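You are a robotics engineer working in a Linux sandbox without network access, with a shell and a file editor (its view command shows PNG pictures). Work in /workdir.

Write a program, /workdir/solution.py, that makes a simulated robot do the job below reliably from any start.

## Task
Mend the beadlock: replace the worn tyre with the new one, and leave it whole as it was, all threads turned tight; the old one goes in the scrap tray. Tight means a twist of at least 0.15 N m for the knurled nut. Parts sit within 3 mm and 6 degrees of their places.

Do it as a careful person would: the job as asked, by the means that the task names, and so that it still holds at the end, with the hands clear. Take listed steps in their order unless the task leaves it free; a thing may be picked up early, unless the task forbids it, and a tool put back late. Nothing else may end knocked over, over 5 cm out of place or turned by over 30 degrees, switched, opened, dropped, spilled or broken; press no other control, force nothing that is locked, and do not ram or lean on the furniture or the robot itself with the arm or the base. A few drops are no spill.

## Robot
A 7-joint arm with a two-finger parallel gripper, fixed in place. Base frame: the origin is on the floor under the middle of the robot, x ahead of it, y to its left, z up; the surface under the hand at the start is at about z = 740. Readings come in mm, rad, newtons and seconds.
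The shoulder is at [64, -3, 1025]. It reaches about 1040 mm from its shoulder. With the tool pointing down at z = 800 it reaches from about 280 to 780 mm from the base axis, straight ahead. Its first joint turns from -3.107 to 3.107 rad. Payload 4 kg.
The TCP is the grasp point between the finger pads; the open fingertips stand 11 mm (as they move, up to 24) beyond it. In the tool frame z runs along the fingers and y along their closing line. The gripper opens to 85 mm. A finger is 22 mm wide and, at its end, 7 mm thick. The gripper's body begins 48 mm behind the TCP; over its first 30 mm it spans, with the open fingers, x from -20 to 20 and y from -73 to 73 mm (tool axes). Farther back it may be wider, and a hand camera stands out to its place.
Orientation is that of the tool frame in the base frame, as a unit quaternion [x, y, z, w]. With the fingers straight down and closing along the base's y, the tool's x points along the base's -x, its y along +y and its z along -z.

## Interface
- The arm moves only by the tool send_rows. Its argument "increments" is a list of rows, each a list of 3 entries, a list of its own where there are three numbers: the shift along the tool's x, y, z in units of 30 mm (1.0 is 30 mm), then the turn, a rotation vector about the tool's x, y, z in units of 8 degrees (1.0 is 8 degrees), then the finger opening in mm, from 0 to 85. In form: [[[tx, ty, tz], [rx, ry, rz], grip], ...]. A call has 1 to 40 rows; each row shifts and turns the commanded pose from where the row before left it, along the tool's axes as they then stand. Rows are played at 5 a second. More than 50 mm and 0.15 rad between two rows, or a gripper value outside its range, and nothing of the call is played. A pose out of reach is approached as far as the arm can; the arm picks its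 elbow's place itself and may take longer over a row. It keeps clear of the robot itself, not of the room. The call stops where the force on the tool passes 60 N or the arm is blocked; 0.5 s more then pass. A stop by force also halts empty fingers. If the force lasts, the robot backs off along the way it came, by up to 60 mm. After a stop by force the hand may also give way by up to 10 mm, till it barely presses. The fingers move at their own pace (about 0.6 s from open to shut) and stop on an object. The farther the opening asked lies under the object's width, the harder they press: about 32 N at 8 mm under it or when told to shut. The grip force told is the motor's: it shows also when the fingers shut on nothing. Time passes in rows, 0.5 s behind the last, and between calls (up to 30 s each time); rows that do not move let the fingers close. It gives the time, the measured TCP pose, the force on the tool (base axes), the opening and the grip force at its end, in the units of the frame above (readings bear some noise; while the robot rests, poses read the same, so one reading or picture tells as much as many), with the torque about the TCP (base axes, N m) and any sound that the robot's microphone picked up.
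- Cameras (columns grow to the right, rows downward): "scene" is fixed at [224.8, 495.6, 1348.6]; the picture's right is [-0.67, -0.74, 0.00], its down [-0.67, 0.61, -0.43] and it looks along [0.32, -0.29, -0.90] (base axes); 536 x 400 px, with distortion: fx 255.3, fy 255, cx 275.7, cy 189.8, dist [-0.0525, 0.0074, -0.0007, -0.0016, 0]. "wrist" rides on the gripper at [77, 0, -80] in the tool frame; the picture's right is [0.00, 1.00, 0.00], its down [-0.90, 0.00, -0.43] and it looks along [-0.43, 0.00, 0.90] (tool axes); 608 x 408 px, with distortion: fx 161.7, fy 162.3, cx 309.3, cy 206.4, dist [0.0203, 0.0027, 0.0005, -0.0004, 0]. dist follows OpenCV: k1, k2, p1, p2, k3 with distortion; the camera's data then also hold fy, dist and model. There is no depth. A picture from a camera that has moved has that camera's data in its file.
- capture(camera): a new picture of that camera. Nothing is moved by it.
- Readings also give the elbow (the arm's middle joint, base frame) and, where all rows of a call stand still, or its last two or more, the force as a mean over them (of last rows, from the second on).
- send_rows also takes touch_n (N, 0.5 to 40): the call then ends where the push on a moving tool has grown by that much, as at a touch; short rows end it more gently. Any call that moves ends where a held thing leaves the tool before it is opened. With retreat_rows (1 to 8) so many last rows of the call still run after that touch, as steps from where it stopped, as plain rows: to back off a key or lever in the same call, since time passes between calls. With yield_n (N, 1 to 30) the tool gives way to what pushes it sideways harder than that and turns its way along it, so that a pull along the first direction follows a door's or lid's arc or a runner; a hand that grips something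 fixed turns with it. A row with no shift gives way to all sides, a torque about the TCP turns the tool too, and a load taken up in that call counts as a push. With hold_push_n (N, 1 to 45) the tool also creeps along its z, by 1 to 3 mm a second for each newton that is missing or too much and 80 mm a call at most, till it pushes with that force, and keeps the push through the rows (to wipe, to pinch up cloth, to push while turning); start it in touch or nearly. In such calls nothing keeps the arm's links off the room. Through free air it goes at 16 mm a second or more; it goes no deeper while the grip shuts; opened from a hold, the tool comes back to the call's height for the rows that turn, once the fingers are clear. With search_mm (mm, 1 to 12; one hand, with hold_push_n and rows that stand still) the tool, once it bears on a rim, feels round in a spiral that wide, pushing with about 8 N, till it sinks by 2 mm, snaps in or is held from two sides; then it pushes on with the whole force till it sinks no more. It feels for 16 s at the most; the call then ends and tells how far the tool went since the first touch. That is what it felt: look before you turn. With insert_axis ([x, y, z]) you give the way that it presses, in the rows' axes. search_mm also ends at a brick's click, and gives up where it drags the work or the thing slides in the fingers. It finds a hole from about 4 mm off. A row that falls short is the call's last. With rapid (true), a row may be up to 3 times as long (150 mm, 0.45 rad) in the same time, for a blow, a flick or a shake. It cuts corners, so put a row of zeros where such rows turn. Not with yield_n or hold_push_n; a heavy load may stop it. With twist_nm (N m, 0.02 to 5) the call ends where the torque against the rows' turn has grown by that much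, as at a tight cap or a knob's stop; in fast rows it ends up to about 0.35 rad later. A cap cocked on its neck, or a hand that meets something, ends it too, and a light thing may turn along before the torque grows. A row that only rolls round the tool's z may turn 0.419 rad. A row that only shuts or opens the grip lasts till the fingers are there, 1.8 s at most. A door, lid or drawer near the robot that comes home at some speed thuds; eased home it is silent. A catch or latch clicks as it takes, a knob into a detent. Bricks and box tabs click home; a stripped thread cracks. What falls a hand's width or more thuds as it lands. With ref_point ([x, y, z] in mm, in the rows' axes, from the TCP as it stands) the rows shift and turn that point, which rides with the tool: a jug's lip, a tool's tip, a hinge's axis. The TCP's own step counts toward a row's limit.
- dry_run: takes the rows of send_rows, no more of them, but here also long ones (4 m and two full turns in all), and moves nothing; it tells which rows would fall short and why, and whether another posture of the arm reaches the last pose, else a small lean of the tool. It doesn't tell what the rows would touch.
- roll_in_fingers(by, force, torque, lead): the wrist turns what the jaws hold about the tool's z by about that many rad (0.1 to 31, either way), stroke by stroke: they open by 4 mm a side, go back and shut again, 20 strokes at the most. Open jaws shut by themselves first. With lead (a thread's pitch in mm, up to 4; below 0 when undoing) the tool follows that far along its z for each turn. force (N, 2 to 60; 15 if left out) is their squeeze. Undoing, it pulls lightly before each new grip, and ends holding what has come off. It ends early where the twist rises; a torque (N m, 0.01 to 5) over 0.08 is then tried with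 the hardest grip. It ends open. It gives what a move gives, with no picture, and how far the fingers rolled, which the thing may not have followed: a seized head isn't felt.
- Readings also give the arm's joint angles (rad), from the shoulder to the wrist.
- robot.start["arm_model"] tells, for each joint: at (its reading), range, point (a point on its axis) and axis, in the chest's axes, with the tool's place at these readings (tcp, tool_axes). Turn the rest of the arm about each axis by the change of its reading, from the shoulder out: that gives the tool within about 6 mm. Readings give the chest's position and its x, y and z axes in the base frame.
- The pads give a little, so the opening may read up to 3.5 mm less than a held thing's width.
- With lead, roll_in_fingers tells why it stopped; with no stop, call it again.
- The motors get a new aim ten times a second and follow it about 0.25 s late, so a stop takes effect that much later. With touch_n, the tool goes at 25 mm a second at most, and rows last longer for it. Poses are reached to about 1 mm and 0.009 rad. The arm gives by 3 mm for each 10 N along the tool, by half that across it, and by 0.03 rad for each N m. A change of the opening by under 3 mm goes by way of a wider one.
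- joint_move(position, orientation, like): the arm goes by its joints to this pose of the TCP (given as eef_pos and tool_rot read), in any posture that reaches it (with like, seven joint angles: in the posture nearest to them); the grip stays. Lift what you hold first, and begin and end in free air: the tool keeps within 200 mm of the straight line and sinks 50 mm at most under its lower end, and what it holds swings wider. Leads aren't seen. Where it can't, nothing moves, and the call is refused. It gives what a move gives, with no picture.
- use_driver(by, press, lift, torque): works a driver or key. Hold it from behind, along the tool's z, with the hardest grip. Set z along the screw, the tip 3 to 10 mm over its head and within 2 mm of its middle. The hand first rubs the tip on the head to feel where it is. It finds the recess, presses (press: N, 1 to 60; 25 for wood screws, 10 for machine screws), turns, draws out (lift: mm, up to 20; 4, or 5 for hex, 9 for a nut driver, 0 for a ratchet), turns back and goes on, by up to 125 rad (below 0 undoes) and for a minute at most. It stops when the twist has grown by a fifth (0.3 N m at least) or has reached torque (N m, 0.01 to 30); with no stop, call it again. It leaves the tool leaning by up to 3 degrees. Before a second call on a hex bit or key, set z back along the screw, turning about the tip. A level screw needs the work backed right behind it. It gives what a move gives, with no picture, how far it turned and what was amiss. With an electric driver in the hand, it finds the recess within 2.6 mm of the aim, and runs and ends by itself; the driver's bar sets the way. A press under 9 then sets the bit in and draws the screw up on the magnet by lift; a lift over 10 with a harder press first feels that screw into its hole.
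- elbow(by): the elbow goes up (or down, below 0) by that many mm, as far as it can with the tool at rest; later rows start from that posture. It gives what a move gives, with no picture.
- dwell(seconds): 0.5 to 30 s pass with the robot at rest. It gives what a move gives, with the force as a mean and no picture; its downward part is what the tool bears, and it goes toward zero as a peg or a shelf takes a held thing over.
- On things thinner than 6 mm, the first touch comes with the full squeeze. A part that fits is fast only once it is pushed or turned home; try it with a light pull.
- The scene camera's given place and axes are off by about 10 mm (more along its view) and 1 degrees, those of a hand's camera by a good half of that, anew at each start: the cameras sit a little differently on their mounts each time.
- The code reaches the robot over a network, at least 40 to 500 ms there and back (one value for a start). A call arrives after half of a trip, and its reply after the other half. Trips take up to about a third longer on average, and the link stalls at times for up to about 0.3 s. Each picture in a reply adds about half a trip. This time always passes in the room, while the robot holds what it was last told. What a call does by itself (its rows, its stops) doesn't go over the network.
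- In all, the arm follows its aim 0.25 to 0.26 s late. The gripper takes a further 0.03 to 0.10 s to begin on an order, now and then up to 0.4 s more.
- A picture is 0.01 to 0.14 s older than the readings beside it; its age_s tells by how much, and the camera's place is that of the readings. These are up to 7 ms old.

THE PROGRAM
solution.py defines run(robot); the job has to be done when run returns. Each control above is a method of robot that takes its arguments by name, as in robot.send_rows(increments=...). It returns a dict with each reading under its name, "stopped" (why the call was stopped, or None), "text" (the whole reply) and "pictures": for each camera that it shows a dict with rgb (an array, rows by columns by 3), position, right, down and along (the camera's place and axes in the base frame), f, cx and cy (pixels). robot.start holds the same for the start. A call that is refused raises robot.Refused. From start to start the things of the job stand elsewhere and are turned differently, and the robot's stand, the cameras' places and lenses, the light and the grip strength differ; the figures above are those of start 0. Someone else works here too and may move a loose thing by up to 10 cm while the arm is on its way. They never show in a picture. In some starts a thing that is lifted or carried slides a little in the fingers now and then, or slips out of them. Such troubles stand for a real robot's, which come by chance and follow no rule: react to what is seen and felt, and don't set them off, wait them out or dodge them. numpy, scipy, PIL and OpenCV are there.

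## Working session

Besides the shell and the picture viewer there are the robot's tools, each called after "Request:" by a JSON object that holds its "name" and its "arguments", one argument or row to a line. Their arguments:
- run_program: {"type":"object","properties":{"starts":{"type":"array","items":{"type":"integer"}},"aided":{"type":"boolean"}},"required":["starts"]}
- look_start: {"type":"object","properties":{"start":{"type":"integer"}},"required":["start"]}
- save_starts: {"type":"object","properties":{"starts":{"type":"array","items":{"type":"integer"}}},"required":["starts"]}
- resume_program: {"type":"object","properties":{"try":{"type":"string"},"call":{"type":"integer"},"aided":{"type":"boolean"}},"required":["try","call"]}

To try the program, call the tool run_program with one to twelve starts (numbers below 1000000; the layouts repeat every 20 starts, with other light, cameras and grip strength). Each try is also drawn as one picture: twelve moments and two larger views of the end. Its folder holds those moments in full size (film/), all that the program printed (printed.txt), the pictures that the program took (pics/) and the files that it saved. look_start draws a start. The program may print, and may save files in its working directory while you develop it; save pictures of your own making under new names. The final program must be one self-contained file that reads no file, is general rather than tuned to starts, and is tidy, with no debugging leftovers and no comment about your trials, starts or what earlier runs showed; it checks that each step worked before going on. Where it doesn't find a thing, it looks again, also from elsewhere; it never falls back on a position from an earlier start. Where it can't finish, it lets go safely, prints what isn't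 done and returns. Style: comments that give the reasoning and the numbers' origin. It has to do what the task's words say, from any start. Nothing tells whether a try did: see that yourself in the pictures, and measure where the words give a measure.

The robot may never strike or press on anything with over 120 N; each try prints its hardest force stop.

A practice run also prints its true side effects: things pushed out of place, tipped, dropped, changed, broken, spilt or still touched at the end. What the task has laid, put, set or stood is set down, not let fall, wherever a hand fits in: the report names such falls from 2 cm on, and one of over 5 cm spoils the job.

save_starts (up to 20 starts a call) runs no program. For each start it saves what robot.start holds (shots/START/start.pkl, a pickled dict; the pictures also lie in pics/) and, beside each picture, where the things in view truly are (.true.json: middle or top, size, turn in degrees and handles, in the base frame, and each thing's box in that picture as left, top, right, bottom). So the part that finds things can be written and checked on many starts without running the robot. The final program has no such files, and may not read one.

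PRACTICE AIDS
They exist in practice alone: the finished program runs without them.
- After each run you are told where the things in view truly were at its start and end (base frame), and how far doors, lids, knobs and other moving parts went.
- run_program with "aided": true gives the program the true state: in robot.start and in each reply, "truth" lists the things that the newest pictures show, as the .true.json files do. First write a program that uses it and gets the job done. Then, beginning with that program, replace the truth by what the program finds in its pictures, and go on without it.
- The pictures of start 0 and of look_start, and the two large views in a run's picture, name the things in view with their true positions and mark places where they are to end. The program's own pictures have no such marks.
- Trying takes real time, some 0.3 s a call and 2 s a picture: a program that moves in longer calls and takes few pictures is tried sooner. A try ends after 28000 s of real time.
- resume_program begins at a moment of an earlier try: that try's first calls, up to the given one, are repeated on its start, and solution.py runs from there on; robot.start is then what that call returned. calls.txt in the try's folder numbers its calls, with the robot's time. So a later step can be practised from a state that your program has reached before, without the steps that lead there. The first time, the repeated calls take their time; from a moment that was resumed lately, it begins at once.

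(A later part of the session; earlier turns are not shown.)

```bash
cd /workdir && sed -n 520,1040p solution.py
```

```text
        edge = ((beyond >= 0) & (beyond < 12)).astype(np.float32)
        score = (smooth(yellow - 2 * other, inside) - 2 * smooth(yellow, edge)) / inside.sum()
        score[outside] = 0
        k = np.unravel_index(score.argmax(), score.shape)
        if score[k] > best:
            best, tray = score[k], Tray(places[k], angle)
    return tray


def wheel_candidates(view, near, within):
    """Places that look like the whole wheel from above: a red ring in a dark tyre.

    The wheels printed on the leaflet have half the size, and score far lower.
    """
    step = 2.0
    places = grid(near, within + 70, step)
    rgb = view.sample(view.rgb, places, RING_Z) + 8
    r, g, b = np.moveaxis(np.log(rgb), -1, 0)
    red = ramp(np.minimum(r - g, r - 2 * g + b), 0.08, 0.35)
    tyre = band(35, 47, step)
    darker = smooth(g, band(58, 68, step)) - smooth(g, tyre)
    brighter_hub = smooth(r, band(0, 28, step)) - smooth(r, tyre)
    score = ((smooth(red, band(23, 29, step)) - smooth(red, tyre)).clip(0)
             * ramp(darker, 0, 0.5) * ramp(brighter_hub, 0, 0.4))
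    score *= smooth(view.sample(view.clear, places, RING_Z), band(0, 50, step)) > 0.8
    return peaks(score, places, 60, 3)


def calibrate(views, guesses, error):
    """Find the spindle's axis and the hand camera's mounting error together.

    The mount is off by several mm.  Seen with the hand turned different ways, that
    error turns with the hand while the wheel stays, which tells the two apart.
    The marks are both edges of the red ring, with radii of about 29 and 23 mm.
    Returns the error, the axis and the median misfit of the edge points.
    """
    normals = heading(np.linspace(0, 2 * np.pi, 90, endpoint=False))
    radii = np.array([29.0, 22.7])
    x = np.r_[error, np.mean(guesses, 0), radii]
    for reach in (3.0, 1.5, 1.2):
        marks = []
        for view, centre in zip(views, guesses):
            redness = (view.rgb[..., 0] - view.rgb[..., 1]) / 100
            for k, sign in ((8, 1), (9, -1)):
                points = centre + x[k] * normals
                offset, seen = trace(view, redness, points, sign * normals, RING_Z, reach)
                edge = np.c_[points + sign * normals * offset[:, None], np.full(90, RING_Z)]
                for z, r in ((NUT.seat, 17), (CAP.seat, 17), (CAP.seat + height(CAP), 11)):
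                    seen &= np.linalg.norm(view.onto(edge, z) - centre, axis=1) > r   # hidden
                marks.append((view, k, (edge[seen] - view.position) @ view.axes))
        if min(len(rays) for _, _, rays in marks) < 20:
            return x[:6], x[6:8], np.inf

        def misfit(x):
            errors = []
            for view, k, rays in marks:
                view.correct(x[:6])
                hits = view.onto(view.position + rays @ view.axes.T, RING_Z)
                errors.append(np.linalg.norm(hits - x[6:8], axis=1) - x[k])
            # Weighed as edges good to 0.3 mm, a mount to 6 mm and half a degree.
            return np.concatenate(errors + [x[:3] * 0.3 / 6, x[3:6] * 0.3 / 0.008,
                                            3 * (x[8:] - radii)])

        x = least_squares(misfit, x, loss='soft_l1', f_scale=0.3, x_scale='jac').x
        residual = float(np.median(np.abs(misfit(x))))
        guesses = [x[6:8]] * len(views)
    return x[:6], x[6:8], residual


# -------------------------------------------------------------------- moving
class Unfinished(Exception):
    """A step has failed, and there is nothing left to try."""


class Retry(Unfinished):
    """A step went amiss, but it can be begun anew."""


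class Slipped(Retry):
    """The held part has fallen out of the fingers."""


class Arm:
    """Rows count from the commanded pose, so this keeps track of it."""

    def __init__(self, robot):
        self.robot = robot
        self.load, self.load_width = None, 0.0      # the Part between the fingers
        self.opening, self.tilt, self.heard = 85.0, UPRIGHT, ''
        self.read(robot.start)
        self.adopt()

    def read(self, reply):
        self.position = np.array(reply['eef_pos'], float)
        self.axes = Rotation.from_quat(reply['tool_rot']).as_matrix()
        self.joints, self.width = reply['joint angles'], reply['grip_width']
        self.force = np.array(reply.get('mean force', reply['wrist_force']), float)
        self.twist = reply['torque'][2]                # positive against a clockwise turn
        self.heard += reply['text'].partition('heard:')[2].split('\n')[0]
        return reply.get('stopped') or ('out of reach' if 'out of reach' in reply['text'] else '')

    def adopt(self):
        """After a stop the commanded pose is the measured one, to within a mm or so."""
        rough = bearing(self.position) + self.joints[6]     # tells which full turn it is
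        (xx, xy), (yx, yy) = self.axes[:2, :2]
        self.yaw = rough + wrap(np.arctan2(yx + xy, xx - yy) - rough)       # whatever the tilt
        tilt = Rotation.from_matrix(tool_axes(self.yaw).T @ self.axes).as_rotvec()[:2]
        if gap(tilt, self.tilt) > 0.05:                     # stopped on the way to a new tilt
            self.tilt = tilt
        self.aim, self.exact = self.position.copy(), False

    def jump(self, target, yaw, tilt=UPRIGHT, like=None):
        """Go by the joints.  This sets the commanded pose anew, so errors don't add up."""
        turn = Rotation.from_matrix(tool_axes(yaw, tilt)).as_quat()
        stopped = self.read(self.robot.joint_move(
            position=[float(x) for x in target], orientation=turn.tolist(),
            like=[float(q) for q in like or self.joints]))
        self.aim, self.yaw, self.tilt, self.exact = np.array(target, float), yaw, tilt, True
        if stopped:
            self.adopt()

    def move(self, target=None, yaw=None, tilt=None, opening=None, step=30.0, rest=0, again=3,
             swing=0.14, **guard):
        """Go straight, by `step` mm and `swing` rad a row, then stand for `rest` rows.

        Returns why it stopped.
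        """
        target = self.aim if target is None else np.array(target, float)
        yaw = self.yaw if yaw is None else yaw
        tilt = self.tilt if tilt is None else tilt
        self.opening = self.opening if opening is None else float(opening)
        shift, first, last = target - self.aim, np.r_[self.yaw, self.tilt], np.r_[yaw, tilt]
        count = int(np.ceil(max(np.linalg.norm(shift) / step,
                                np.linalg.norm(last - first) / swing)))
        poses = [tool_axes(turn[0], turn[1:]) for turn in np.linspace(first, last, count + 1)]
        rows = [[(a.T @ shift / count / 30).tolist(),
                 (Rotation.from_matrix(a.T @ b).as_rotvec() / np.radians(8)).tolist(),
                 self.opening] for a, b in zip(poses, poses[1:])]
        rows += [[[0, 0, 0], [0, 0, 0], self.opening]] * rest
        stopped = ''
        while rows and not stopped:
            stopped = self.read(self.robot.send_rows(increments=rows[:40], **guard))
            rows = rows[40:]
        self.aim, self.yaw, self.tilt = target, yaw, tilt
        if stopped:
            self.adopt()
        if self.load and self.width < self.load_width / 2:
            self.load = None
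            raise Slipped('it slipped out of the fingers')
        # No obstacle is meant by late word of a slip, or by a halt that lets the elbow
        # make way for the robot's own stand.
        if again and ("robot's body" in stopped or 'left the tool' in stopped and not self.load):
            return self.move(target, yaw, tilt, None, step, rest, again - 1, swing, **guard)
        return stopped

    def go(self, *pose, **how):
        """A move through free air, which nothing should stop."""
        stopped = self.move(*pose, **how)
        if stopped == 'out of reach' or "robot's body" in stopped:
            raise Retry('the arm could not go that way')
        if stopped:
            raise Unfinished('the arm was ' + stopped)

    def feel(self, target, step=2.0, force=5.0):
        """Go slowly until a touch.

        A stop takes 0.25 s, which at 2 mm a row adds 8 N at most.  Under 5 N the
        noise of the reading would set it off.
        """
        self.move(target, step=step, touch_n=force)

    def rise(self, z=CARRY):
        if self.aim[2] < z - 1:
            self.go(at(self.aim, z))
        if not self.exact:
            with suppress(self.robot.Refused):         # then the small error stays for now
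                self.jump(self.aim, self.yaw, self.tilt)

    def level(self, lean=0.0):
        """Tipping the hand far swings the elbow aside, which uses up the last joint's range."""
        far = np.hypot(*self.tilt) > 0.4
        self.go(tilt=(lean, 0))
        if far:
            self.raise_elbow()

    def raise_elbow(self):
        with suppress(self.robot.Refused):             # it is up already
            self.read(self.robot.elbow(by=300))

    def travel(self, xy, yaw, tilt=UPRIGHT, opening=None, z=CARRY):
        """Up first, then across; it ends at rest, as a picture needs."""
        if self.load and self.load.lean:               # over the spindle even if it has slid
            z += 8
        self.rise(z)
        if np.hypot(*self.tilt) > 0.4:
            self.level()
        self.go(at(xy, z), yaw, tilt, opening, rest=2)

    def roll(self, by, **how):
        """Turn the nut stroke by stroke along its thread, whose pitch is 1 mm."""
        stopped = self.read(self.robot.roll_in_fingers(by=by, force=30, lead=np.sign(by), **how))
        self.adopt()
        self.opening = 0.0 if self.width < NUT.width + 3 else NUT.opening
        return stopped


class Eye:
    """The hand camera, with what has been learnt of its mount and of the light."""

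    def __init__(self, arm):
        self.arm = arm
        self.error, self.offset, self.wood = np.zeros(6), np.zeros(3), None

    def look(self):
        arm = self.arm
        picture = arm.robot.capture(camera='wrist')['pictures']['wrist']
        position, axes = stated_pose(picture)
        view = View(picture, position - self.offset, axes)
        view.correct(self.error)
        view.tool = arm.position, arm.axes
        view.hide_hand(arm.position, arm.axes, arm.width)
        if self.wood is not None:
            view.shade = shades(view.rgb, self.wood)
        return view

    def learn(self, views, wheel):
        """Calibrate on views of the wheel; returns its axis, or None if they disagree.

        The camera's stated place is off against the tool's readings by a constant
        shift in the base frame too.  That is what does not turn with the hand.
        """
        turning = np.vstack([np.c_[view.tool[1][:2, :2], np.eye(2)] for view in views])
        apart = np.concatenate([(view.nominal[0] - view.tool[0])[:2] for view in views])
        shift = np.r_[np.linalg.lstsq(turning, apart, rcond=None)[0][2:], 0]
        self.offset = self.offset + shift
        for view in views:
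            view.nominal = view.nominal[0] - shift, view.nominal[1]
            view.correct(np.zeros(6))
        above = [view for view in views if gap(view.position, wheel) < 40]
        guesses = [wheel_candidates(view, wheel, 40)[0][1] for view in above]
        error, axis, _ = calibrate(above, guesses, np.zeros(6))
        for view in views:
            view.correct(error)
        error, axis, misfit = calibrate(views, [axis] * len(views), error)
        if misfit > 0.4:               # edges are traced to 0.1 or 0.2 mm
            return None
        self.error = error
        # Most of what lies 80 to 150 mm from the wheel is bare table.
        ring = axis + np.arange(80, 150, 3.0)[:, None, None] * heading(np.arange(126) / 20)
        self.wood = np.median(np.vstack([
            view.sample(view.rgb, ring, TABLE)[view.sample(view.clear, ring, TABLE) > 0.99]
            for view in views]), 0)
        for view in views:
            view.shade = shades(view.rgb, self.wood)
        return axis


# ------------------------------------------------------------------ the table
def hand_points(opening):
    """Points on the hand in tool axes: fingers, knuckles, body, camera and wrist."""
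    half, tip = opening / 2, fingertip(opening)
    section = [(half + 8, tip), (half + 12, tip - 20), (half + 24, tip - 40), (75, -48), (40, -48)]
    points = [(x, side * y, z) for y, z in section for side in (-1, 1) for x in (-14, 0, 14)]
    points += [(x, y, -58) for x in (50, 80, 108) for y in (-30, 0, 30)]
    points += [(*(53 * heading(k * np.pi / 3)), z) for k in range(6) for z in (-83, -160, -230)]
    return np.array(points)


class Bench:
    """A map of the table round the wheel, and where the loose things were last seen."""
    STEP = 4.0

    def __init__(self, views, axis):
        self.axis, self.tray = axis, None
        self.where = {part: Place(axis, part.seat) for part in (CAP, NUT, WEIGHT, RIM, WORN)}
        self.cells = grid(axis, 340, self.STEP)
        seen = np.array([self.shows(view, view.clear) for view in views])
        # A cell is bare if any view shows wood there.  The leaflet is the hull of a
        # large white patch, which takes in its prints.
        self.bare = np.any(seen & [self.shows(view, view.shade['wood']) for view in views], 0)
        white = np.sum(seen & [self.shows(view, view.shade['white']) for view in views], 0)
        white = (white > 0.4 * seen.sum(0)) & ~self.bare
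        patches, count = ndimage.label(ndimage.binary_dilation(white, iterations=3))
        leaflet = np.zeros(white.shape, np.uint8)
        for k in range(1, count + 1):
            points = np.argwhere(white & (patches == k))[:, ::-1]
            if len(points) * self.STEP ** 2 > 60 ** 2:
                cv2.fillConvexPoly(leaflet, cv2.convexHull(points.astype(np.int32)), 1)
        self.leaflet = (leaflet > 0) & ~self.bare

    def shows(self, view, image):
        return smooth(view.sample(image, self.cells, TABLE), band(0, 6, self.STEP)) > 0.6

    def distance(self, xy):
        return np.linalg.norm(self.cells - xy, axis=2)

    def distance_from(self, region):
        return ndimage.distance_transform_edt(~region) * self.STEP

    def beyond_tray(self, xy):
        sides = heading(self.tray.angle + np.array([0, np.pi / 2]))
        return (np.abs((xy - self.tray.xy) @ sides.T) - TRAY_SIZE / 2).max(-1)

    def on_wheel(self, place):
        return gap(place.xy, self.axis) < 5 and place.axis[2] == 1

    def in_the_open(self, place):
        """Flat on the table, and far enough from the tyre for the fingers."""
        return place.base == TABLE and place.axis[2] == 1 and gap(place.xy, self.axis) > 80

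    def settle(self, part, place):
        """Round a fallen part's pose off to what it rests on.

        Its height is measured to 3 mm, and its tilt to 8 degrees.  The jaws take a
        small part from above at up to 40 degrees, and on its seat it can't be tilted.
        """
        floor = TRAY_FLOOR if self.beyond_tray(place.xy) < 0 else TABLE
        level = place.axis[2] > np.cos(np.radians(40 if part in SMALL else 8))
        if gap(place.xy, self.axis) < 5 and (level or part in SMALL and place.base < part.seat + 4):
            return Place(self.axis, place.base)
        if level:
            return Place(place.xy, floor if place.base < floor + 5 else place.base)
        return place

    def heights(self, but):
        """The top of what stands on each cell, leaving out one part."""
        top = np.where(self.leaflet, 2000.0, TABLE)
        discs = [(self.axis, 60, TABLE + 6), (self.axis, 30, TABLE + 41),   # plate, inner rim
                 (self.axis, 3, SPINDLE_TOP)]
        discs += [(place.xy, radius(part), place.base + height(part))
                  for part, place in self.where.items() if part != but]
        for xy, r, z in discs:
            top = np.where(self.distance(xy) <= r, np.maximum(top, z), top)
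        if self.tray:
            beyond = self.beyond_tray(self.cells)
            top = np.maximum(top, np.select([beyond > 0, beyond > -6], [0, TRAY_LIP], TABLE + 1))
        return top

    def ground(self, part, near, within):
        """What a part that fell near this place could rest on; 0 where it cannot be."""
        top = ndimage.maximum_filter(self.heights(part), 3)
        top[(self.distance(near) > within) | (top > CARRY)] = 0
        top[(self.distance_from(self.bare) > 40) & (self.distance(self.axis) > 80)
            & (self.beyond_tray(self.cells) > 0)] = 0                       # off the table
        if part.lean:                  # look-alikes: the other tyre, the tray's yellow walls
            top[self.distance(self.where[NEW if part == WORN else WORN].xy) < 50] = 0
        if part == WEIGHT:
            top[np.abs(self.beyond_tray(self.cells) + 5) < 15] = 0
        return top

    def room(self, top, tcp, axes, opening):
        """How near the hand comes to anything on the table, or to the end of the arm's reach.

        By the arm's model the wrist lies 310 mm behind the TCP, at the end of links
        of 421 and 314 mm.  It keeps 245 mm from the shoulder, and more with the hand
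        tipped, for the robot's body.  It bends by 2.04 at most; 0.01 counts as a mm.
        """
        hand, slant = tcp + hand_points(opening) @ axes.T, np.hypot(*axes[:2, 2])
        near = (top > TABLE + 5) & (self.distance(tcp[:2]) < 160 + 100 * slant)
        beside = np.linalg.norm(hand[:, None, :2] - self.cells[near], axis=2)
        free = np.maximum(beside, hand[:, None, 2] - top[near]).min(initial=50)
        wrist = tcp - 310 * axes[:, 2] - at(SHOULDER, SHOULDER_Z)
        reach = np.linalg.norm(wrist)
        dip = np.arccos(np.clip((reach ** 2 + 314 ** 2 - 421 ** 2) / (2 * 314 * reach), -1, 1))
        forearm = Rotation.from_rotvec(dip * unit(np.cross(UP, wrist))).apply(wrist / reach)
        bend = np.arccos(forearm @ axes[:, 2])
        return float(min(free, reach - 250 - 70 * slant ** 2, 730 - reach, 100 * (2.04 - bend)))

    def best_yaw(self, part, place, wishes, pitch=0.0, enough=25):
        """The hand's turn for this part and place: with enough room, and near a wish.

        The last joint turns 3.05 either way of the bearing.
        """
        top, middle, wishes = self.heights(part), bearing(place.xy), np.array(wishes)
        if pitch:                      # the hand lies low, so things unknown count too
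            top = np.maximum(top, np.where(self.bare, TABLE, TABLE + 30))
        top[top < place.base + 4] = TABLE              # what it lies on isn't in the way

        def merit(yaw):
            tcp, tilt = grip_pose(part, place, yaw, pitch)
            axes = tool_axes(yaw, tilt)
            room = min(self.room(top, point, axes, part.opening + 4)
                       for point in (tcp, hover_point(tcp, axes)))
            return min(room, enough) - 20 * (room < 3) - 5 * np.abs(wrap(yaw - wishes)).min()

        turns = np.r_[np.clip(wrap(wishes - middle), -2.85, 2.85), np.linspace(-2.85, 2.85, 39)]
        return float(max(middle + turns, key=merit))

    def free_spot(self, part):
        """Bare wood near the wheel, with 45 mm for the fingers all round if it can be had.

        The hand and its camera stand out 110 mm, which sets the distance from the
        spindle and from the leaflet.
        """
        margin = self.distance_from(~self.bare | (self.heights(part) > TABLE)) - radius(part)
        from_wheel, reach = self.distance(self.axis), self.distance(SHOULDER)
        score = (np.minimum(margin, 45) - 0.2 * from_wheel
                 + 0.5 * np.minimum(self.distance_from(self.leaflet), 130))
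        score[(margin < 15) | (from_wheel < 120) | (reach < 280) | (reach > 680)] = -np.inf
        k = np.unravel_index(score.argmax(), score.shape)
        if np.isinf(score[k]):
            raise Unfinished('there is no free place for the ' + part.name)
        return Place(self.cells[k], TABLE)

    def still_free(self, view, part, place):
        """Strike off the map what has come to lie near this place since the survey."""
        near = self.distance(place.xy) < radius(part) + (10 if part.lean else 25)
        taken = near & self.shows(view, view.clear) & self.shows(view, sum(
            view.shade[colour] for colour in ('dark', 'yellow', 'red')))
        taken &= self.heights(part) == TABLE
        self.bare &= ~taken
        return taken.sum() < 4

    def standpoint(self, xy):
        """The nearest place over which the hand can turn right round."""
        reach = self.distance(SHOULDER)
        free = (self.distance_from(self.leaflet) > 145) & (reach > 290) & (reach < 660)
        distance = np.where(free, self.distance(xy), np.inf)
        return self.cells[np.unravel_index(distance.argmin(), distance.shape)]


# -------------------------------------------------------------------- the job
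class Job:
    def __init__(self, robot):
        self.arm = Arm(robot)
        self.eye = Eye(self.arm)
        self.bench = None
        self.turned = defaultdict(float)               # by part, since the start
        self.grip_yaw, self.grip_shift = 0.0, np.zeros(3)
        self.setbacks = 0              # in the present step
        self.astray = False            # the part in question may lie anyhow

    # ---- finding things
    def survey(self):
        """Find the wheel, calibrate the hand camera on it, and map the table."""
        arm, eye = self.arm, self.eye
        for wheel in self.wheel_guesses():
            middle = bearing(wheel)
            yaw = middle + 1.5
            over = at(wheel - CAMERA_OUT * heading(yaw), TABLE + 220)
            with suppress(arm.robot.Refused):          # then it goes there in a straight line
                arm.jump(over, yaw, like=[middle, 0.6, 0, 1.3, 0, 1.2, 1.5])       # elbow up
            arm.go(over, yaw, rest=1)
            score, wheel = wheel_candidates(eye.look(), wheel, 200)[0]
            if score < 0.3:            # seen from above, the wheel scores 0.55 or more
                continue
            views = []
            for turn, back, z in ((1.5, 1, 220), (1.5, 0, 150), (0, 1, 150),
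                                  (-1.5, 1, 220), (-1.5, 0, 150)):
                yaw = bearing(wheel) + turn
                arm.go(at(wheel - back * CAMERA_OUT * heading(yaw), TABLE + z), yaw, rest=2)
                views.append(eye.look())
            axis = eye.learn(views, wheel)
            if axis is not None:
                break
        else:
            raise Unfinished('the wheel was not found')
        bench = self.bench = Bench(views, axis)
        bench.tray = self.seek('scrap tray', axis, lambda view: find_tray(view, axis, 320), views)
        bench.where[NEW] = self.seek(NEW.name, axis,
                                     lambda view: self.spot(view, NEW, axis, 320), views)
        bench.bare |= bench.distance(bench.where[NEW].xy) < radius(NEW) + 8

    def wheel_guesses(self):
        """What the fixed camera shows, twice over, and then places all round in reach."""
        for _ in range(2):
            picture = self.arm.robot.capture(camera='scene')['pictures']['scene']
            view = View(picture, *stated_pose(picture))
            for score, xy in wheel_candidates(view, SHOULDER, 800):
                if score > 0.15 and 300 < gap(xy, SHOULDER) < 720:
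                    yield xy
        ahead = bearing(self.arm.position)
        for turn in (0, 0.5, -0.5):
            yield SHOULDER + 480 * heading(ahead + turn)

    def seek(self, name, near, find, views):
        """Try `find` on these views, then on new ones from above and around a place."""
        for view in views:
            found = find(view)
            if found:
                return found
        top, middle = self.bench.heights(None), bearing(near)
        for out, way in ((0, 0), (110, np.pi), (130, -1.6), (130, 1.6), (110, 0)):
            over = near + out * heading(middle + way)
            for yaw in (bearing(over) - 1.5, bearing(over) + 1.5):
                tcp = at(over - CAMERA_OUT * heading(yaw), CARRY)
                if self.bench.room(top, tcp, tool_axes(yaw), 85) > 10:
                    load = self.arm.load
                    self.arm.travel(tcp, yaw, (load.lean, 0) if load else UPRIGHT,
                                    None if load else 85)
                    found = find(self.look())
                    if found:
                        return found
        raise Unfinished('the %s was not found' % name)

    def look(self, margin=2):
        view, arm = self.eye.look(), self.arm
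        if arm.load:
            view.hide_part(arm.load, self.held_place(), margin)
        return view

    def spot(self, view, part, near, within=160):
        """Where this view shows the part: on the spindle or lying flat near a place."""
        bench = self.bench
        if gap(near, bench.axis) < 100 and 40 < gap(view.position, bench.axis) < 140 \
                and part in bench.where:
            base = level_on_spindle(view, part, bench.axis)
            if base is not None:
                return Place(bench.axis, base)
        shun = [(bench.axis, 40 + radius(part))]
        shun += [(place.xy, radius(other)) for other, place in bench.where.items()
                 if other != part and other.colour == part.colour]
        place = find_part(view, part, near, within, shun)
        return None if place and part == NEW and place.base == TRAY_FLOOR else place

    def hover(self, part, place, yaw, pitch=0.0):
        """Go to where the fingers point at the part."""
        target, tilt = grip_pose(part, place, yaw, pitch)
        point = hover_point(target, tool_axes(yaw, tilt))
        self.arm.travel(point, yaw, tilt, part.opening if part.lean else 60, point[2])
```

```bash
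cd /workdir && sed -n 1040,1541p solution.py
```

```text
    def usual_yaw(self, part, place, pitch=0.0):
        """Mid-range of the arm, or a little off it so as not to repeat a failure.

        That pinches a tyre on the robot's side, where the hand's lean adds reach.
        One that hangs on the spindle is pinched where its hole leaves most room.
        """
        wish = bearing(place.xy) - np.pi / 2
        mouth = place.xy + height(part) / 2 * place.axis[:2] - self.bench.axis
        if part.lean and 0 < np.linalg.norm(mouth) < radius(part):
            wish = np.arctan2(mouth[1], mouth[0]) + np.pi / 2
        off = 0.5 * ((self.setbacks + 1) % 3 - 1) if self.setbacks > 1 else 0
        wishes = [wish + off, wish + off + np.pi] if pitch else [wish + off]
        return self.bench.best_yaw(part, place, wishes, pitch)

    def locate(self, part):
        """Measure the part from above it, following it if someone has moved it."""
        where = self.bench.where
        for _ in range(0 if self.astray else 3):
            last = where[part]
            self.hover(part, last, self.usual_yaw(part, last))
            place = self.spot(self.look(), part, last.xy)
            if place is None:
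                break
            where[part] = place
            if gap(place.xy, last.xy) < 8:
                return place
        where[part], self.astray = self.examine(part), False
        return where[part]

    def examine(self, part):
        """Find a part however it lies: from high up, and then from close by."""
        bench = self.bench
        shapes = (RIM, UPTURNED_RIM) if part == RIM else (part,)
        around = bench.axis + 180 * heading(bearing(bench.axis) + np.array([np.pi, 1.6, -1.6]))
        mistaken = []
        for near in [bench.where[part].xy, bench.axis, *around]:
            views = self.views_round(part, near, CARRY + 20, bearing(near) + np.pi / 4)
            for sought in (shapes[0], shapes[-1]):
                ground = bench.ground(part, near, 260)
                for xy in mistaken:
                    ground[bench.distance(xy) < radius(part)] = 0
                rough, score = find_fallen(views, sought, bench.cells, ground)
                if score < 0.3:
                    continue
                top = centre_of(sought, rough)[2] + half_height(sought, rough.axis)
                close = self.views_round(part, rough.xy, top + 20 + radius(part),
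                                         np.arctan2(rough.axis[1], rough.axis[0]))
                ground = bench.ground(part, rough.xy, 10 + radius(part) / 2)
                for shape in shapes:
                    place, score = find_fallen(close, shape, bench.cells, ground)
                    if score > 0.4:    # a part scores 0.45 to 0.8, other things' edges about 0.3
                        place = bench.settle(part, place)
                        return place if shape == part else place._replace(axis=-place.axis)
                mistaken.append(rough.xy)
        raise Unfinished('the %s was not found' % part.name)

    def views_round(self, part, xy, lowest, first):
        """Four views a quarter turn apart, as low over a place as the hand has room to turn."""
        arm, bench = self.arm, self.bench
        over, top = bench.standpoint(xy), bench.heights(part)
        middle = bearing(over)
        yaws = middle + np.sort(wrap(first + np.arange(4) * np.pi / 2 - middle).clip(-2.85, 2.85))
        z = lowest
        while z < CARRY and min(bench.room(top, at(over + 15 * heading(yaw), z), tool_axes(yaw), 85)
                                for yaw in np.arange(0, 2 * np.pi, 0.4)) < 12:
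            z += 15
        views = []
        for yaw in yaws if arm.yaw < bearing(arm.position) else yaws[::-1]:
            if not views:
                arm.travel(over + 15 * heading(yaw), yaw, opening=85, z=max(z, CARRY + 20))
            arm.go(at(over + 15 * heading(yaw), z), yaw, rest=2)
            views.append(self.look())
            views[-1].hide([at(bench.axis, part.seat + height(part) + 3),
                            at(bench.axis, SPINDLE_TOP)])
        return views

    # ---- taking and setting down
    def held_place(self):
        arm = self.arm
        middle = self.held_point(Place(np.zeros(2), 0.0), arm.yaw)
        return Place((arm.position - middle)[:2], arm.position[2] - middle[2])

    def held_point(self, place, yaw):
        """Where the TCP has to stand for the held part to be at this place."""
        tcp, tilt = grip_pose(self.arm.load, place, yaw)
        return tcp + tool_axes(yaw, tilt) @ self.grip_shift

    def grasp(self, part, place, yaw=None, pitch=0.0, widths=None):
        arm, bench = self.arm, self.bench
        if bench.on_wheel(place) and abs(place.base - part.seat) < 5:
            place = place._replace(base=part.seat)
        bench.where[part] = place
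        yaw = self.usual_yaw(part, place, pitch) if yaw is None else yaw
        target, tilt = grip_pose(part, place, yaw, pitch)
        axes = tool_axes(yaw, tilt)
        in_reach = bench.room(bench.heights(part), hover_point(target, axes), axes, 85) >= 0
        if part.lean and place.axis[2] < (0.35 if in_reach else 1):        # 0.35 is 70 degrees
            self.push_over(part, place)
            raise Retry('it stood too steeply for a grip')
        self.hover(part, place, yaw, pitch)
        # On a tyre the inner finger has less play than the outer one.
        entry = target + axes[:, 1] * (2.5 if part.lean else 0)
        # 45 mm back, the fingertips clear whatever may have been pushed under them.
        arm.go(entry - 45 * axes[:, 2], opening=part.opening, step=20)
        arm.feel(entry, step=5, force=7)
        if (entry - arm.position) @ axes[:, 2] > 2.5:
            arm.go(arm.aim - 45 * axes[:, 2], step=15)
            raise Retry('a finger met something')
        if part.lean:
            arm.go(target, opening=part.width + 6.5, rest=1)
        arm.go(opening=0, rest=4)
        # A tyre that can give way turns square to the jaws, and reads 5 mm less.
        width, (least, most) = arm.width, widths or (part.width - 5 * bool(part.lean), part.width)
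        if not least - 3 < width < most + 3:
            self.let_go(part)
            raise Retry('the jaws closed to %.0f mm' % width)
        # A tyre that has just been moved may be caught by its other wall.  Where its
        # side should be, 0.9 is dark if all is well, and about 0.3 if not.
        if part.lean and place.axis[2] == 1 and self.look().share(
                'dark', place.xy, place.base + 35, 32, 46) < 0.65:
            self.let_go(part)
            raise Retry('it is no longer where it was seen')
        # The jaws centre the part along their line; along x it stays where it was seen.
        arm.load, arm.load_width, self.grip_yaw = part, width, yaw
        self.grip_shift = (arm.position - target) @ axes * [1, 0, 1]

    def push_over(self, part, place):
        """Ease a tyre over by its top with the shut fingers, away from the wheel at first."""
        arm, way = self.arm, unit(place.axis[:2])
        if (way @ (place.xy - self.bench.axis) < 0) == (self.setbacks < 4):
            way = -way
        z = centre_of(part, place)[2] + half_height(part, place.axis) + 6      # the tips 18 lower
        arm.travel(place.xy - 65 * way, bearing(place.xy) - np.pi / 2, opening=0, z=CARRY + 30)
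        arm.feel(at(arm.aim, z), step=5)
        arm.feel(at(place.xy + 30 * way, arm.aim[2]), step=3, force=10)
        arm.rise(CARRY + 30)

    def lift(self):
        """Slowly until the part is clear of the spindle or its neighbours; then level it."""
        arm, part = self.arm, self.arm.load
        place = self.bench.where[part]
        start = grip_pose(part, place, self.grip_yaw)[0][2]
        underside = centre_of(part, place)[2] - half_height(part, place.axis)
        on_spindle = gap(place.xy, self.bench.axis) < radius(part) + 5
        clear = SPINDLE_TOP + 3 if on_spindle else underside + 26
        if arm.move(at(arm.aim, start + clear - underside), step=5, touch_n=15):
            arm.feel(at(arm.aim, start - 3))
            self.let_go(part)
            raise Retry('it stuck on the way up')
        arm.rise(max(CARRY, start + SPINDLE_TOP + 14 - underside))
        arm.level(part.lean)

    def let_go(self, part):
        """Open no more than needed, and draw the fingers out along their length."""
        arm = self.arm
        if arm.load:
            self.turned[part] += arm.yaw - self.grip_yaw
        arm.load = None
        if part.lean:
            arm.go(opening=part.width + 8.5, rest=2)
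            arm.go(arm.aim + 3 * arm.axes[:, 1], opening=part.opening)
        else:
            arm.go(opening=part.opening, rest=3)
        arm.go(arm.aim - 45 * arm.axes[:, 2], step=15)
        arm.rise()

    def set_down(self, place, yaw, over):
        """Lower the held part by touch from `over`; returns how high above its place it rests."""
        arm = self.arm
        target = self.held_point(place, yaw)
        arm.go(at(target, target[2] + over - place.base), yaw, step=20, rest=1)
        if target[2] + 20 < arm.aim[2] and place.base < TRAY_LIP:
            if arm.move(target + 12 * UP, step=5, touch_n=5):
                return arm.position[2] - target[2]
        arm.feel(target - 8 * UP)
        return arm.position[2] - target[2]

    def park(self, pitch=0.0):
        """Set the held part down on free table; `pitch` tips the hand over first."""
        arm, bench, part = self.arm, self.bench, self.arm.load
        for _ in range(6):
            place = bench.free_spot(part)
            yaw = self.usual_yaw(part, place, pitch)
            arm.travel(self.held_point(place, yaw), yaw, (part.lean, 0))
            if not bench.still_free(self.look(margin=12), part, place):    # it may have slid
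                continue
            arm.go(tilt=(part.lean, pitch))
            if self.set_down(place, yaw, TABLE + height(NEW) + 8) < part.slide:
                bench.where[part] = place
                return self.let_go(part)
            bench.bare &= bench.distance(place.xy) > radius(part) + 15
        raise Unfinished('the %s could not be set down' % part.name)

    def find_flat(self, part):
        """Locate a part.  If it lies askew or on top of things, lay it on the table first."""
        for _ in range(10):
            place = self.locate(part)
            if self.bench.on_wheel(place) or self.bench.in_the_open(place):
                return place
            print('%s: it lies badly; laying it flat' % part.name)
            self.lay_flat(part, place)
            self.astray = True
        raise Unfinished('the %s would not lie flat' % part.name)

    def lay_flat(self, part, place):
        """A tyre or the rim is gripped as ever, with the hand tilted as it is.

        A small part is gripped from above.  If it lies on its side, that is across
        its diameter and with its top towards the camera; with the hand tipped by
        70 degrees it then drops the last 20 onto its base.  The same move tips an
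        upturned cap onto its side.
        """
        bench, pitch = self.bench, 0.0
        if part in SMALL:
            top_way = np.arctan2(place.axis[1], place.axis[0])
            ways = np.array([top_way] if part == CAP else [top_way, top_way + np.pi])
            underside = centre_of(part, place)[2] - half_height(part, place.axis)
            # Close under the tyre, it is taken with the edge of the pads.
            out = place.xy - bench.axis
            beside = underside < NEW.seat and np.linalg.norm(out) < 70
            spot = Place(place.xy + 7 * beside * unit(out),
                         TABLE if underside < TABLE + 4 else underside)
            on_side = abs(place.axis[2]) < 0.75
            yaw = (bench.best_yaw(part, spot, ways, enough=10) if on_side
                   else self.usual_yaw(part, spot))
            if place.axis[2] < -0.75 or (on_side and np.abs(wrap(yaw - ways)).min() < 0.5):
                pitch = TIP_OVER
            self.grasp(part, spot, yaw, widths=(height(part), np.hypot(part.width, height(part))))
        elif place.axis[2] < 0:
            return self.right_the_rim(place)
        else:
            self.grasp(part, place)
        self.lift()
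        self.park(pitch)

    def right_the_rim(self, place):
        where = self.bench.where
        where[UPTURNED_RIM] = where.pop(RIM)
        try:
            self.grasp(UPTURNED_RIM, place._replace(axis=-place.axis), widths=(51, 58))
            self.turn_over()
        finally:
            where[RIM] = where.pop(UPTURNED_RIM)

    def turn_over(self):
        """Set the held part down in the open, and take it anew with the hand tipped back.

        Tipped over the other way, it has turned by 120 degrees.  From 110 on, the
        nut and the rim fall onto their other face.
        """
        part, width = self.arm.load, self.arm.load_width
        self.lift()
        self.park()
        self.grasp(part, self.bench.where[part], pitch=TIP_BACK, widths=(width - 7, width + 7))
        self.lift()
        self.park(TIP_OVER)

    # ---- the steps
    def attempt(self, step, part):
        """Run a step; after a slip or a miss, look for the part and begin it anew."""
        arm = self.arm
        for self.setbacks in range(8):
            try:
                if arm.load:
                    self.park()
                return step(part)
            except Retry as trouble:
                print('%s: %s; trying again' % (part.name, trouble))
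                self.astray = True
                if isinstance(trouble, Slipped):
                    below = arm.position[:2] - part.aside * heading(arm.yaw - np.pi / 2)
                    self.bench.where[part] = Place(below, TABLE)
                    arm.go(opening=part.opening, rest=3)
        raise Unfinished('the %s failed time and again' % part.name)

    def take_off(self, part):
        place = self.find_flat(part)
        if gap(place.xy, self.bench.axis) > 100:       # it lies well clear already
            return
        self.grasp(part, place)
        if part == NUT and self.bench.on_wheel(place):
            self.unscrew()
        self.lift()
        self.park()

    def comes_loose(self):
        """A light pull tells whether the held nut is on its thread."""
        arm, start = self.arm, self.arm.aim.copy()
        if arm.move(start + 8 * UP, step=1, touch_n=6):
            arm.go(start)
            return False
        return True

    def unscrew(self):
        """The thread is six turns long; a call turns it by about two."""
        arm = self.arm
        if self.setbacks and self.comes_loose():       # it has fallen back onto the thread
            return
        arm.load = None                # the fingers open between the strokes
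        for _ in range(6):
            stopped = arm.roll(-31)
            if 'come off' in stopped:
                arm.load, self.grip_shift = NUT, np.zeros(3)
                return
            if stopped:
                break
        self.let_go(NUT)
        raise Retry('it did not come off its thread')

    def scrap(self, part):
        arm, bench = self.arm, self.bench
        place = self.locate(part)
        if place.base != TRAY_FLOOR or place.axis[2] < 1:
            self.grasp(part, place)
            if bench.on_wheel(place):
                self.shake_off_inner_rim()
            self.lift()
            self.put_in_tray(part)
            place = self.locate(part)
        if place.base != TRAY_FLOOR or place.axis[2] < 1:
            raise Retry('it does not lie in the tray')
        # Where the inner rim is missing, the stand's blue plate shows in its place.
        yaw = bearing(bench.axis) - np.pi / 2
        arm.travel(bench.axis - 50 * heading(yaw), yaw, opening=60)
        if self.look().share('blue', bench.axis, TABLE + 35, 12, 22) > 0.6:
            raise Unfinished('the inner rim is no longer on the spindle')

    def shake_off_inner_rim(self):
        """The loose inner rim may come up in the tyre; the spindle can work it out.

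        Once the tyre is 20 mm up, it meets no force from the side unless the rim
        is still in it.
        """
        arm = self.arm
        seated, across = arm.aim.copy(), arm.axes[:, 0]
        for size in (3.5, 4.5, 5.5, 5.5):
            for k in range(1, 7):
                arm.go(seated + 2.5 * k * UP + across * size * (-1) ** k, step=4, rest=1)
            pushes = []
            for side in (-1, 1):
                arm.go(seated + 22 * UP + across * 5 * side, step=4, rest=4)
                pushes.append(arm.force @ across)
            arm.go(seated + 22 * UP, step=4)
            if pushes[0] - pushes[1] < 1.5:
                return
            arm.feel(seated)
        self.let_go(WORN)
        raise Retry('the inner rim is stuck in it')

    def put_in_tray(self, part):
        arm, bench = self.arm, self.bench
        for _ in range(5):
            last = Place(bench.tray.xy, TRAY_FLOOR)
            yaw = self.usual_yaw(part, last)
            # Held back by 45 mm, the tyre doesn't hide the tray.
            arm.travel(self.held_point(last, yaw)[:2] - 45 * heading(yaw), yaw, (part.lean, 0))
            bench.tray = self.seek('scrap tray', last.xy,
                                   lambda view: find_tray(view, last.xy, 140), [self.look()])
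            if gap(bench.tray.xy, last.xy) > 25:
                continue
            place = Place(bench.tray.xy, TRAY_FLOOR)
            # The outer finger has most room to open in the nearest corner.
            corner = yaw + wrap(4 * (bench.tray.angle + np.pi / 4 - yaw)) / 4
            yaw = bench.best_yaw(part, place, [corner])
            arm.travel(self.held_point(place, yaw), yaw, (part.lean, 0))
            if self.set_down(place, yaw, TRAY_LIP + 20) < part.slide:      # 22 on the lip
                bench.where[part] = place
                return self.let_go(part)
        raise Retry('it did not go into the tray')

    def put_on(self, part):
        bench = self.bench
        place = self.find_flat(part)
        self.grasp(part, place)
        # One that fell onto its seat can stay; but only a fresh snap shows that the cap holds.
        if part == CAP or not bench.on_wheel(place) or place.base > part.seat + (
                10 if part == NUT else 5):
            self.lift()
            self.thread_on(part)
        bench.where[part] = Place(bench.axis, part.seat)
        if part == NUT:
            self.tighten()
        if part == CAP:
            self.snap_on()
        self.let_go(part)
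        place = self.locate(part)
        if not bench.on_wheel(place) or abs(place.base - part.seat) > 5:
            raise Retry('it is not on its seat')

    def thread_on(self, part):
        """Over the spindle and down, turned as it was at first."""
        arm, bench = self.arm, self.bench
        middle = bearing(bench.axis)
        yaw = middle - np.pi / 2
        if part in (CAP, WEIGHT, RIM):
            yaw = middle + np.clip(wrap(self.grip_yaw - self.turned[part] - middle), -2.7, 2.7)
        # A pinched tyre creeps towards square with the leaning jaws.  At 8 degrees, that
        # takes the hole in its underside 3 mm farther from the hand.
        allowance = 2.5 * heading(yaw - np.pi / 2) if part.lean else 0
        place = Place(bench.axis + allowance, THREAD_START if part == NUT else part.seat)
        arm.travel(self.held_point(place, yaw), yaw, (part.lean, 0))
        arm.heard = ''
        high = self.set_down(place, yaw, SPINDLE_TOP + 6)
        if high > 4:                   # it stands on the spindle's tip or on a rim's edge
            seated = arm.position[2] - high
            arm.move(rest=3, hold_push_n=6, search_mm=7 if part.lean else 5)
            arm.adopt()
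            high = arm.position[2] - seated
        # A tyre that has only slid would take the inner rim up with it, so it stays for a look.
        if high > (part.slide if part.lean else 6):
            arm.move(at(arm.aim, CARRY), step=5, touch_n=15)
            raise Retry('it did not go on')

    def tighten(self):
        """Run the nut down to its seat, and nip it up.

        The nut's faces look alike, but the wrong way up it slides past the thread.
        """
        arm = self.arm
        if self.held_place().base < NUT.seat + 3 and self.comes_loose():
            self.turn_over()
            raise Retry('it was upside down')
        arm.load = None                # the fingers open between the strokes
        for _ in range(7):
            stopped = arm.roll(31, torque=2 * TIGHT)
            if 'torque asked' in stopped or 'nothing' in stopped:
                break
            # The hand may creep up the nut.  Lower does no harm, as the weight is narrower.
            arm.go(at(arm.aim, NUT.seat + NUT.hold), opening=NUT.opening, step=5)
        twist = 0.0 if 'nothing' in stopped else self.nip_up()
        if twist < TIGHT + 0.03:       # about the error of the mean
            self.let_go(NUT)
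            raise Retry('it did not turn tight')
        print('The nut bears a twist of %.2f N m.' % twist)

    def nip_up(self):
        """Turn on in short strokes till the fingers slide; returns the mean twist it bore.

        On the seat the reading chatters by 0.1 N m, so that a single peak ends the
        rolling too soon.  Sliding pads pass on more twist the faster they go, and
        a weak grip needs the fastest rows.  The nut has 12 flats, and strokes of
        0.8 rad end by turns on a flat and on a corner, which evens out.
        """
        arm, most = self.arm, 0.0
        for swing in (0.14, 0.27) + (0.41,) * 6:               # a row may roll by 0.419
            arm.go(at(arm.aim, NUT.seat + NUT.hold), bearing(self.bench.axis) + 3 * 0.8,
                   opening=NUT.opening)
            arm.go(opening=0, rest=4)
            twists = []
            for _ in range(6):
                arm.move(yaw=arm.yaw - 0.8, swing=swing)
                twists.append(arm.twist)
            most = max(most, np.mean(twists))
            arm.go(opening=NUT.opening, rest=3)
            arm.raise_elbow()          # fast rows swing it aside
            if most > 2.5 * TIGHT:
                break
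        return most

    def snap_on(self):
        """The cap snaps home at about 10 N.  Only a snap under the push shows it is right down."""
        arm = self.arm
        for force in (14, 20):
            if 'snap' not in arm.heard:
                arm.feel(arm.aim - 16 * UP, force=force)
                arm.go(rest=1)
        if 'snap' not in arm.heard:
            self.let_go(CAP)
            raise Retry('it did not snap on')

    def give_up(self):
        """Set down what is held, and take the hand away."""
        arm = self.arm
        for _ in range(2):
            try:
                if arm.load:
                    self.park()
                arm.go(opening=min(max(arm.width + 14, arm.opening), 85), rest=3)
                return arm.rise(CARRY + 30)
            except (Unfinished, arm.robot.Refused):
                if arm.load:
                    arm.load = None
                    arm.feel(at(arm.aim, TABLE + 20), step=5)


def run(robot):
    job = Job(robot)
    steps = [('take off the ' + part.name, job.take_off, part) for part in (CAP, NUT, WEIGHT, RIM)]
    steps += [('put the worn tyre in the scrap tray', job.scrap, WORN)]
    steps += [('put on the ' + part.name, job.put_on, part)
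              for part in (NEW, RIM, WEIGHT, NUT, CAP)]
    try:
        job.survey()
        while steps:
            job.attempt(*steps[0][1:])
            del steps[0]
        job.arm.go(at(job.arm.aim, TABLE + 220), opening=85)
        print('The new tyre is on, the wheel is whole and tight, the worn tyre is in the tray.')
    except (Unfinished, robot.Refused) as trouble:
        print('Stopped: %s.  Not done: %s.' % (trouble, ', '.join(step[0] for step in steps)))
        job.give_up()
```

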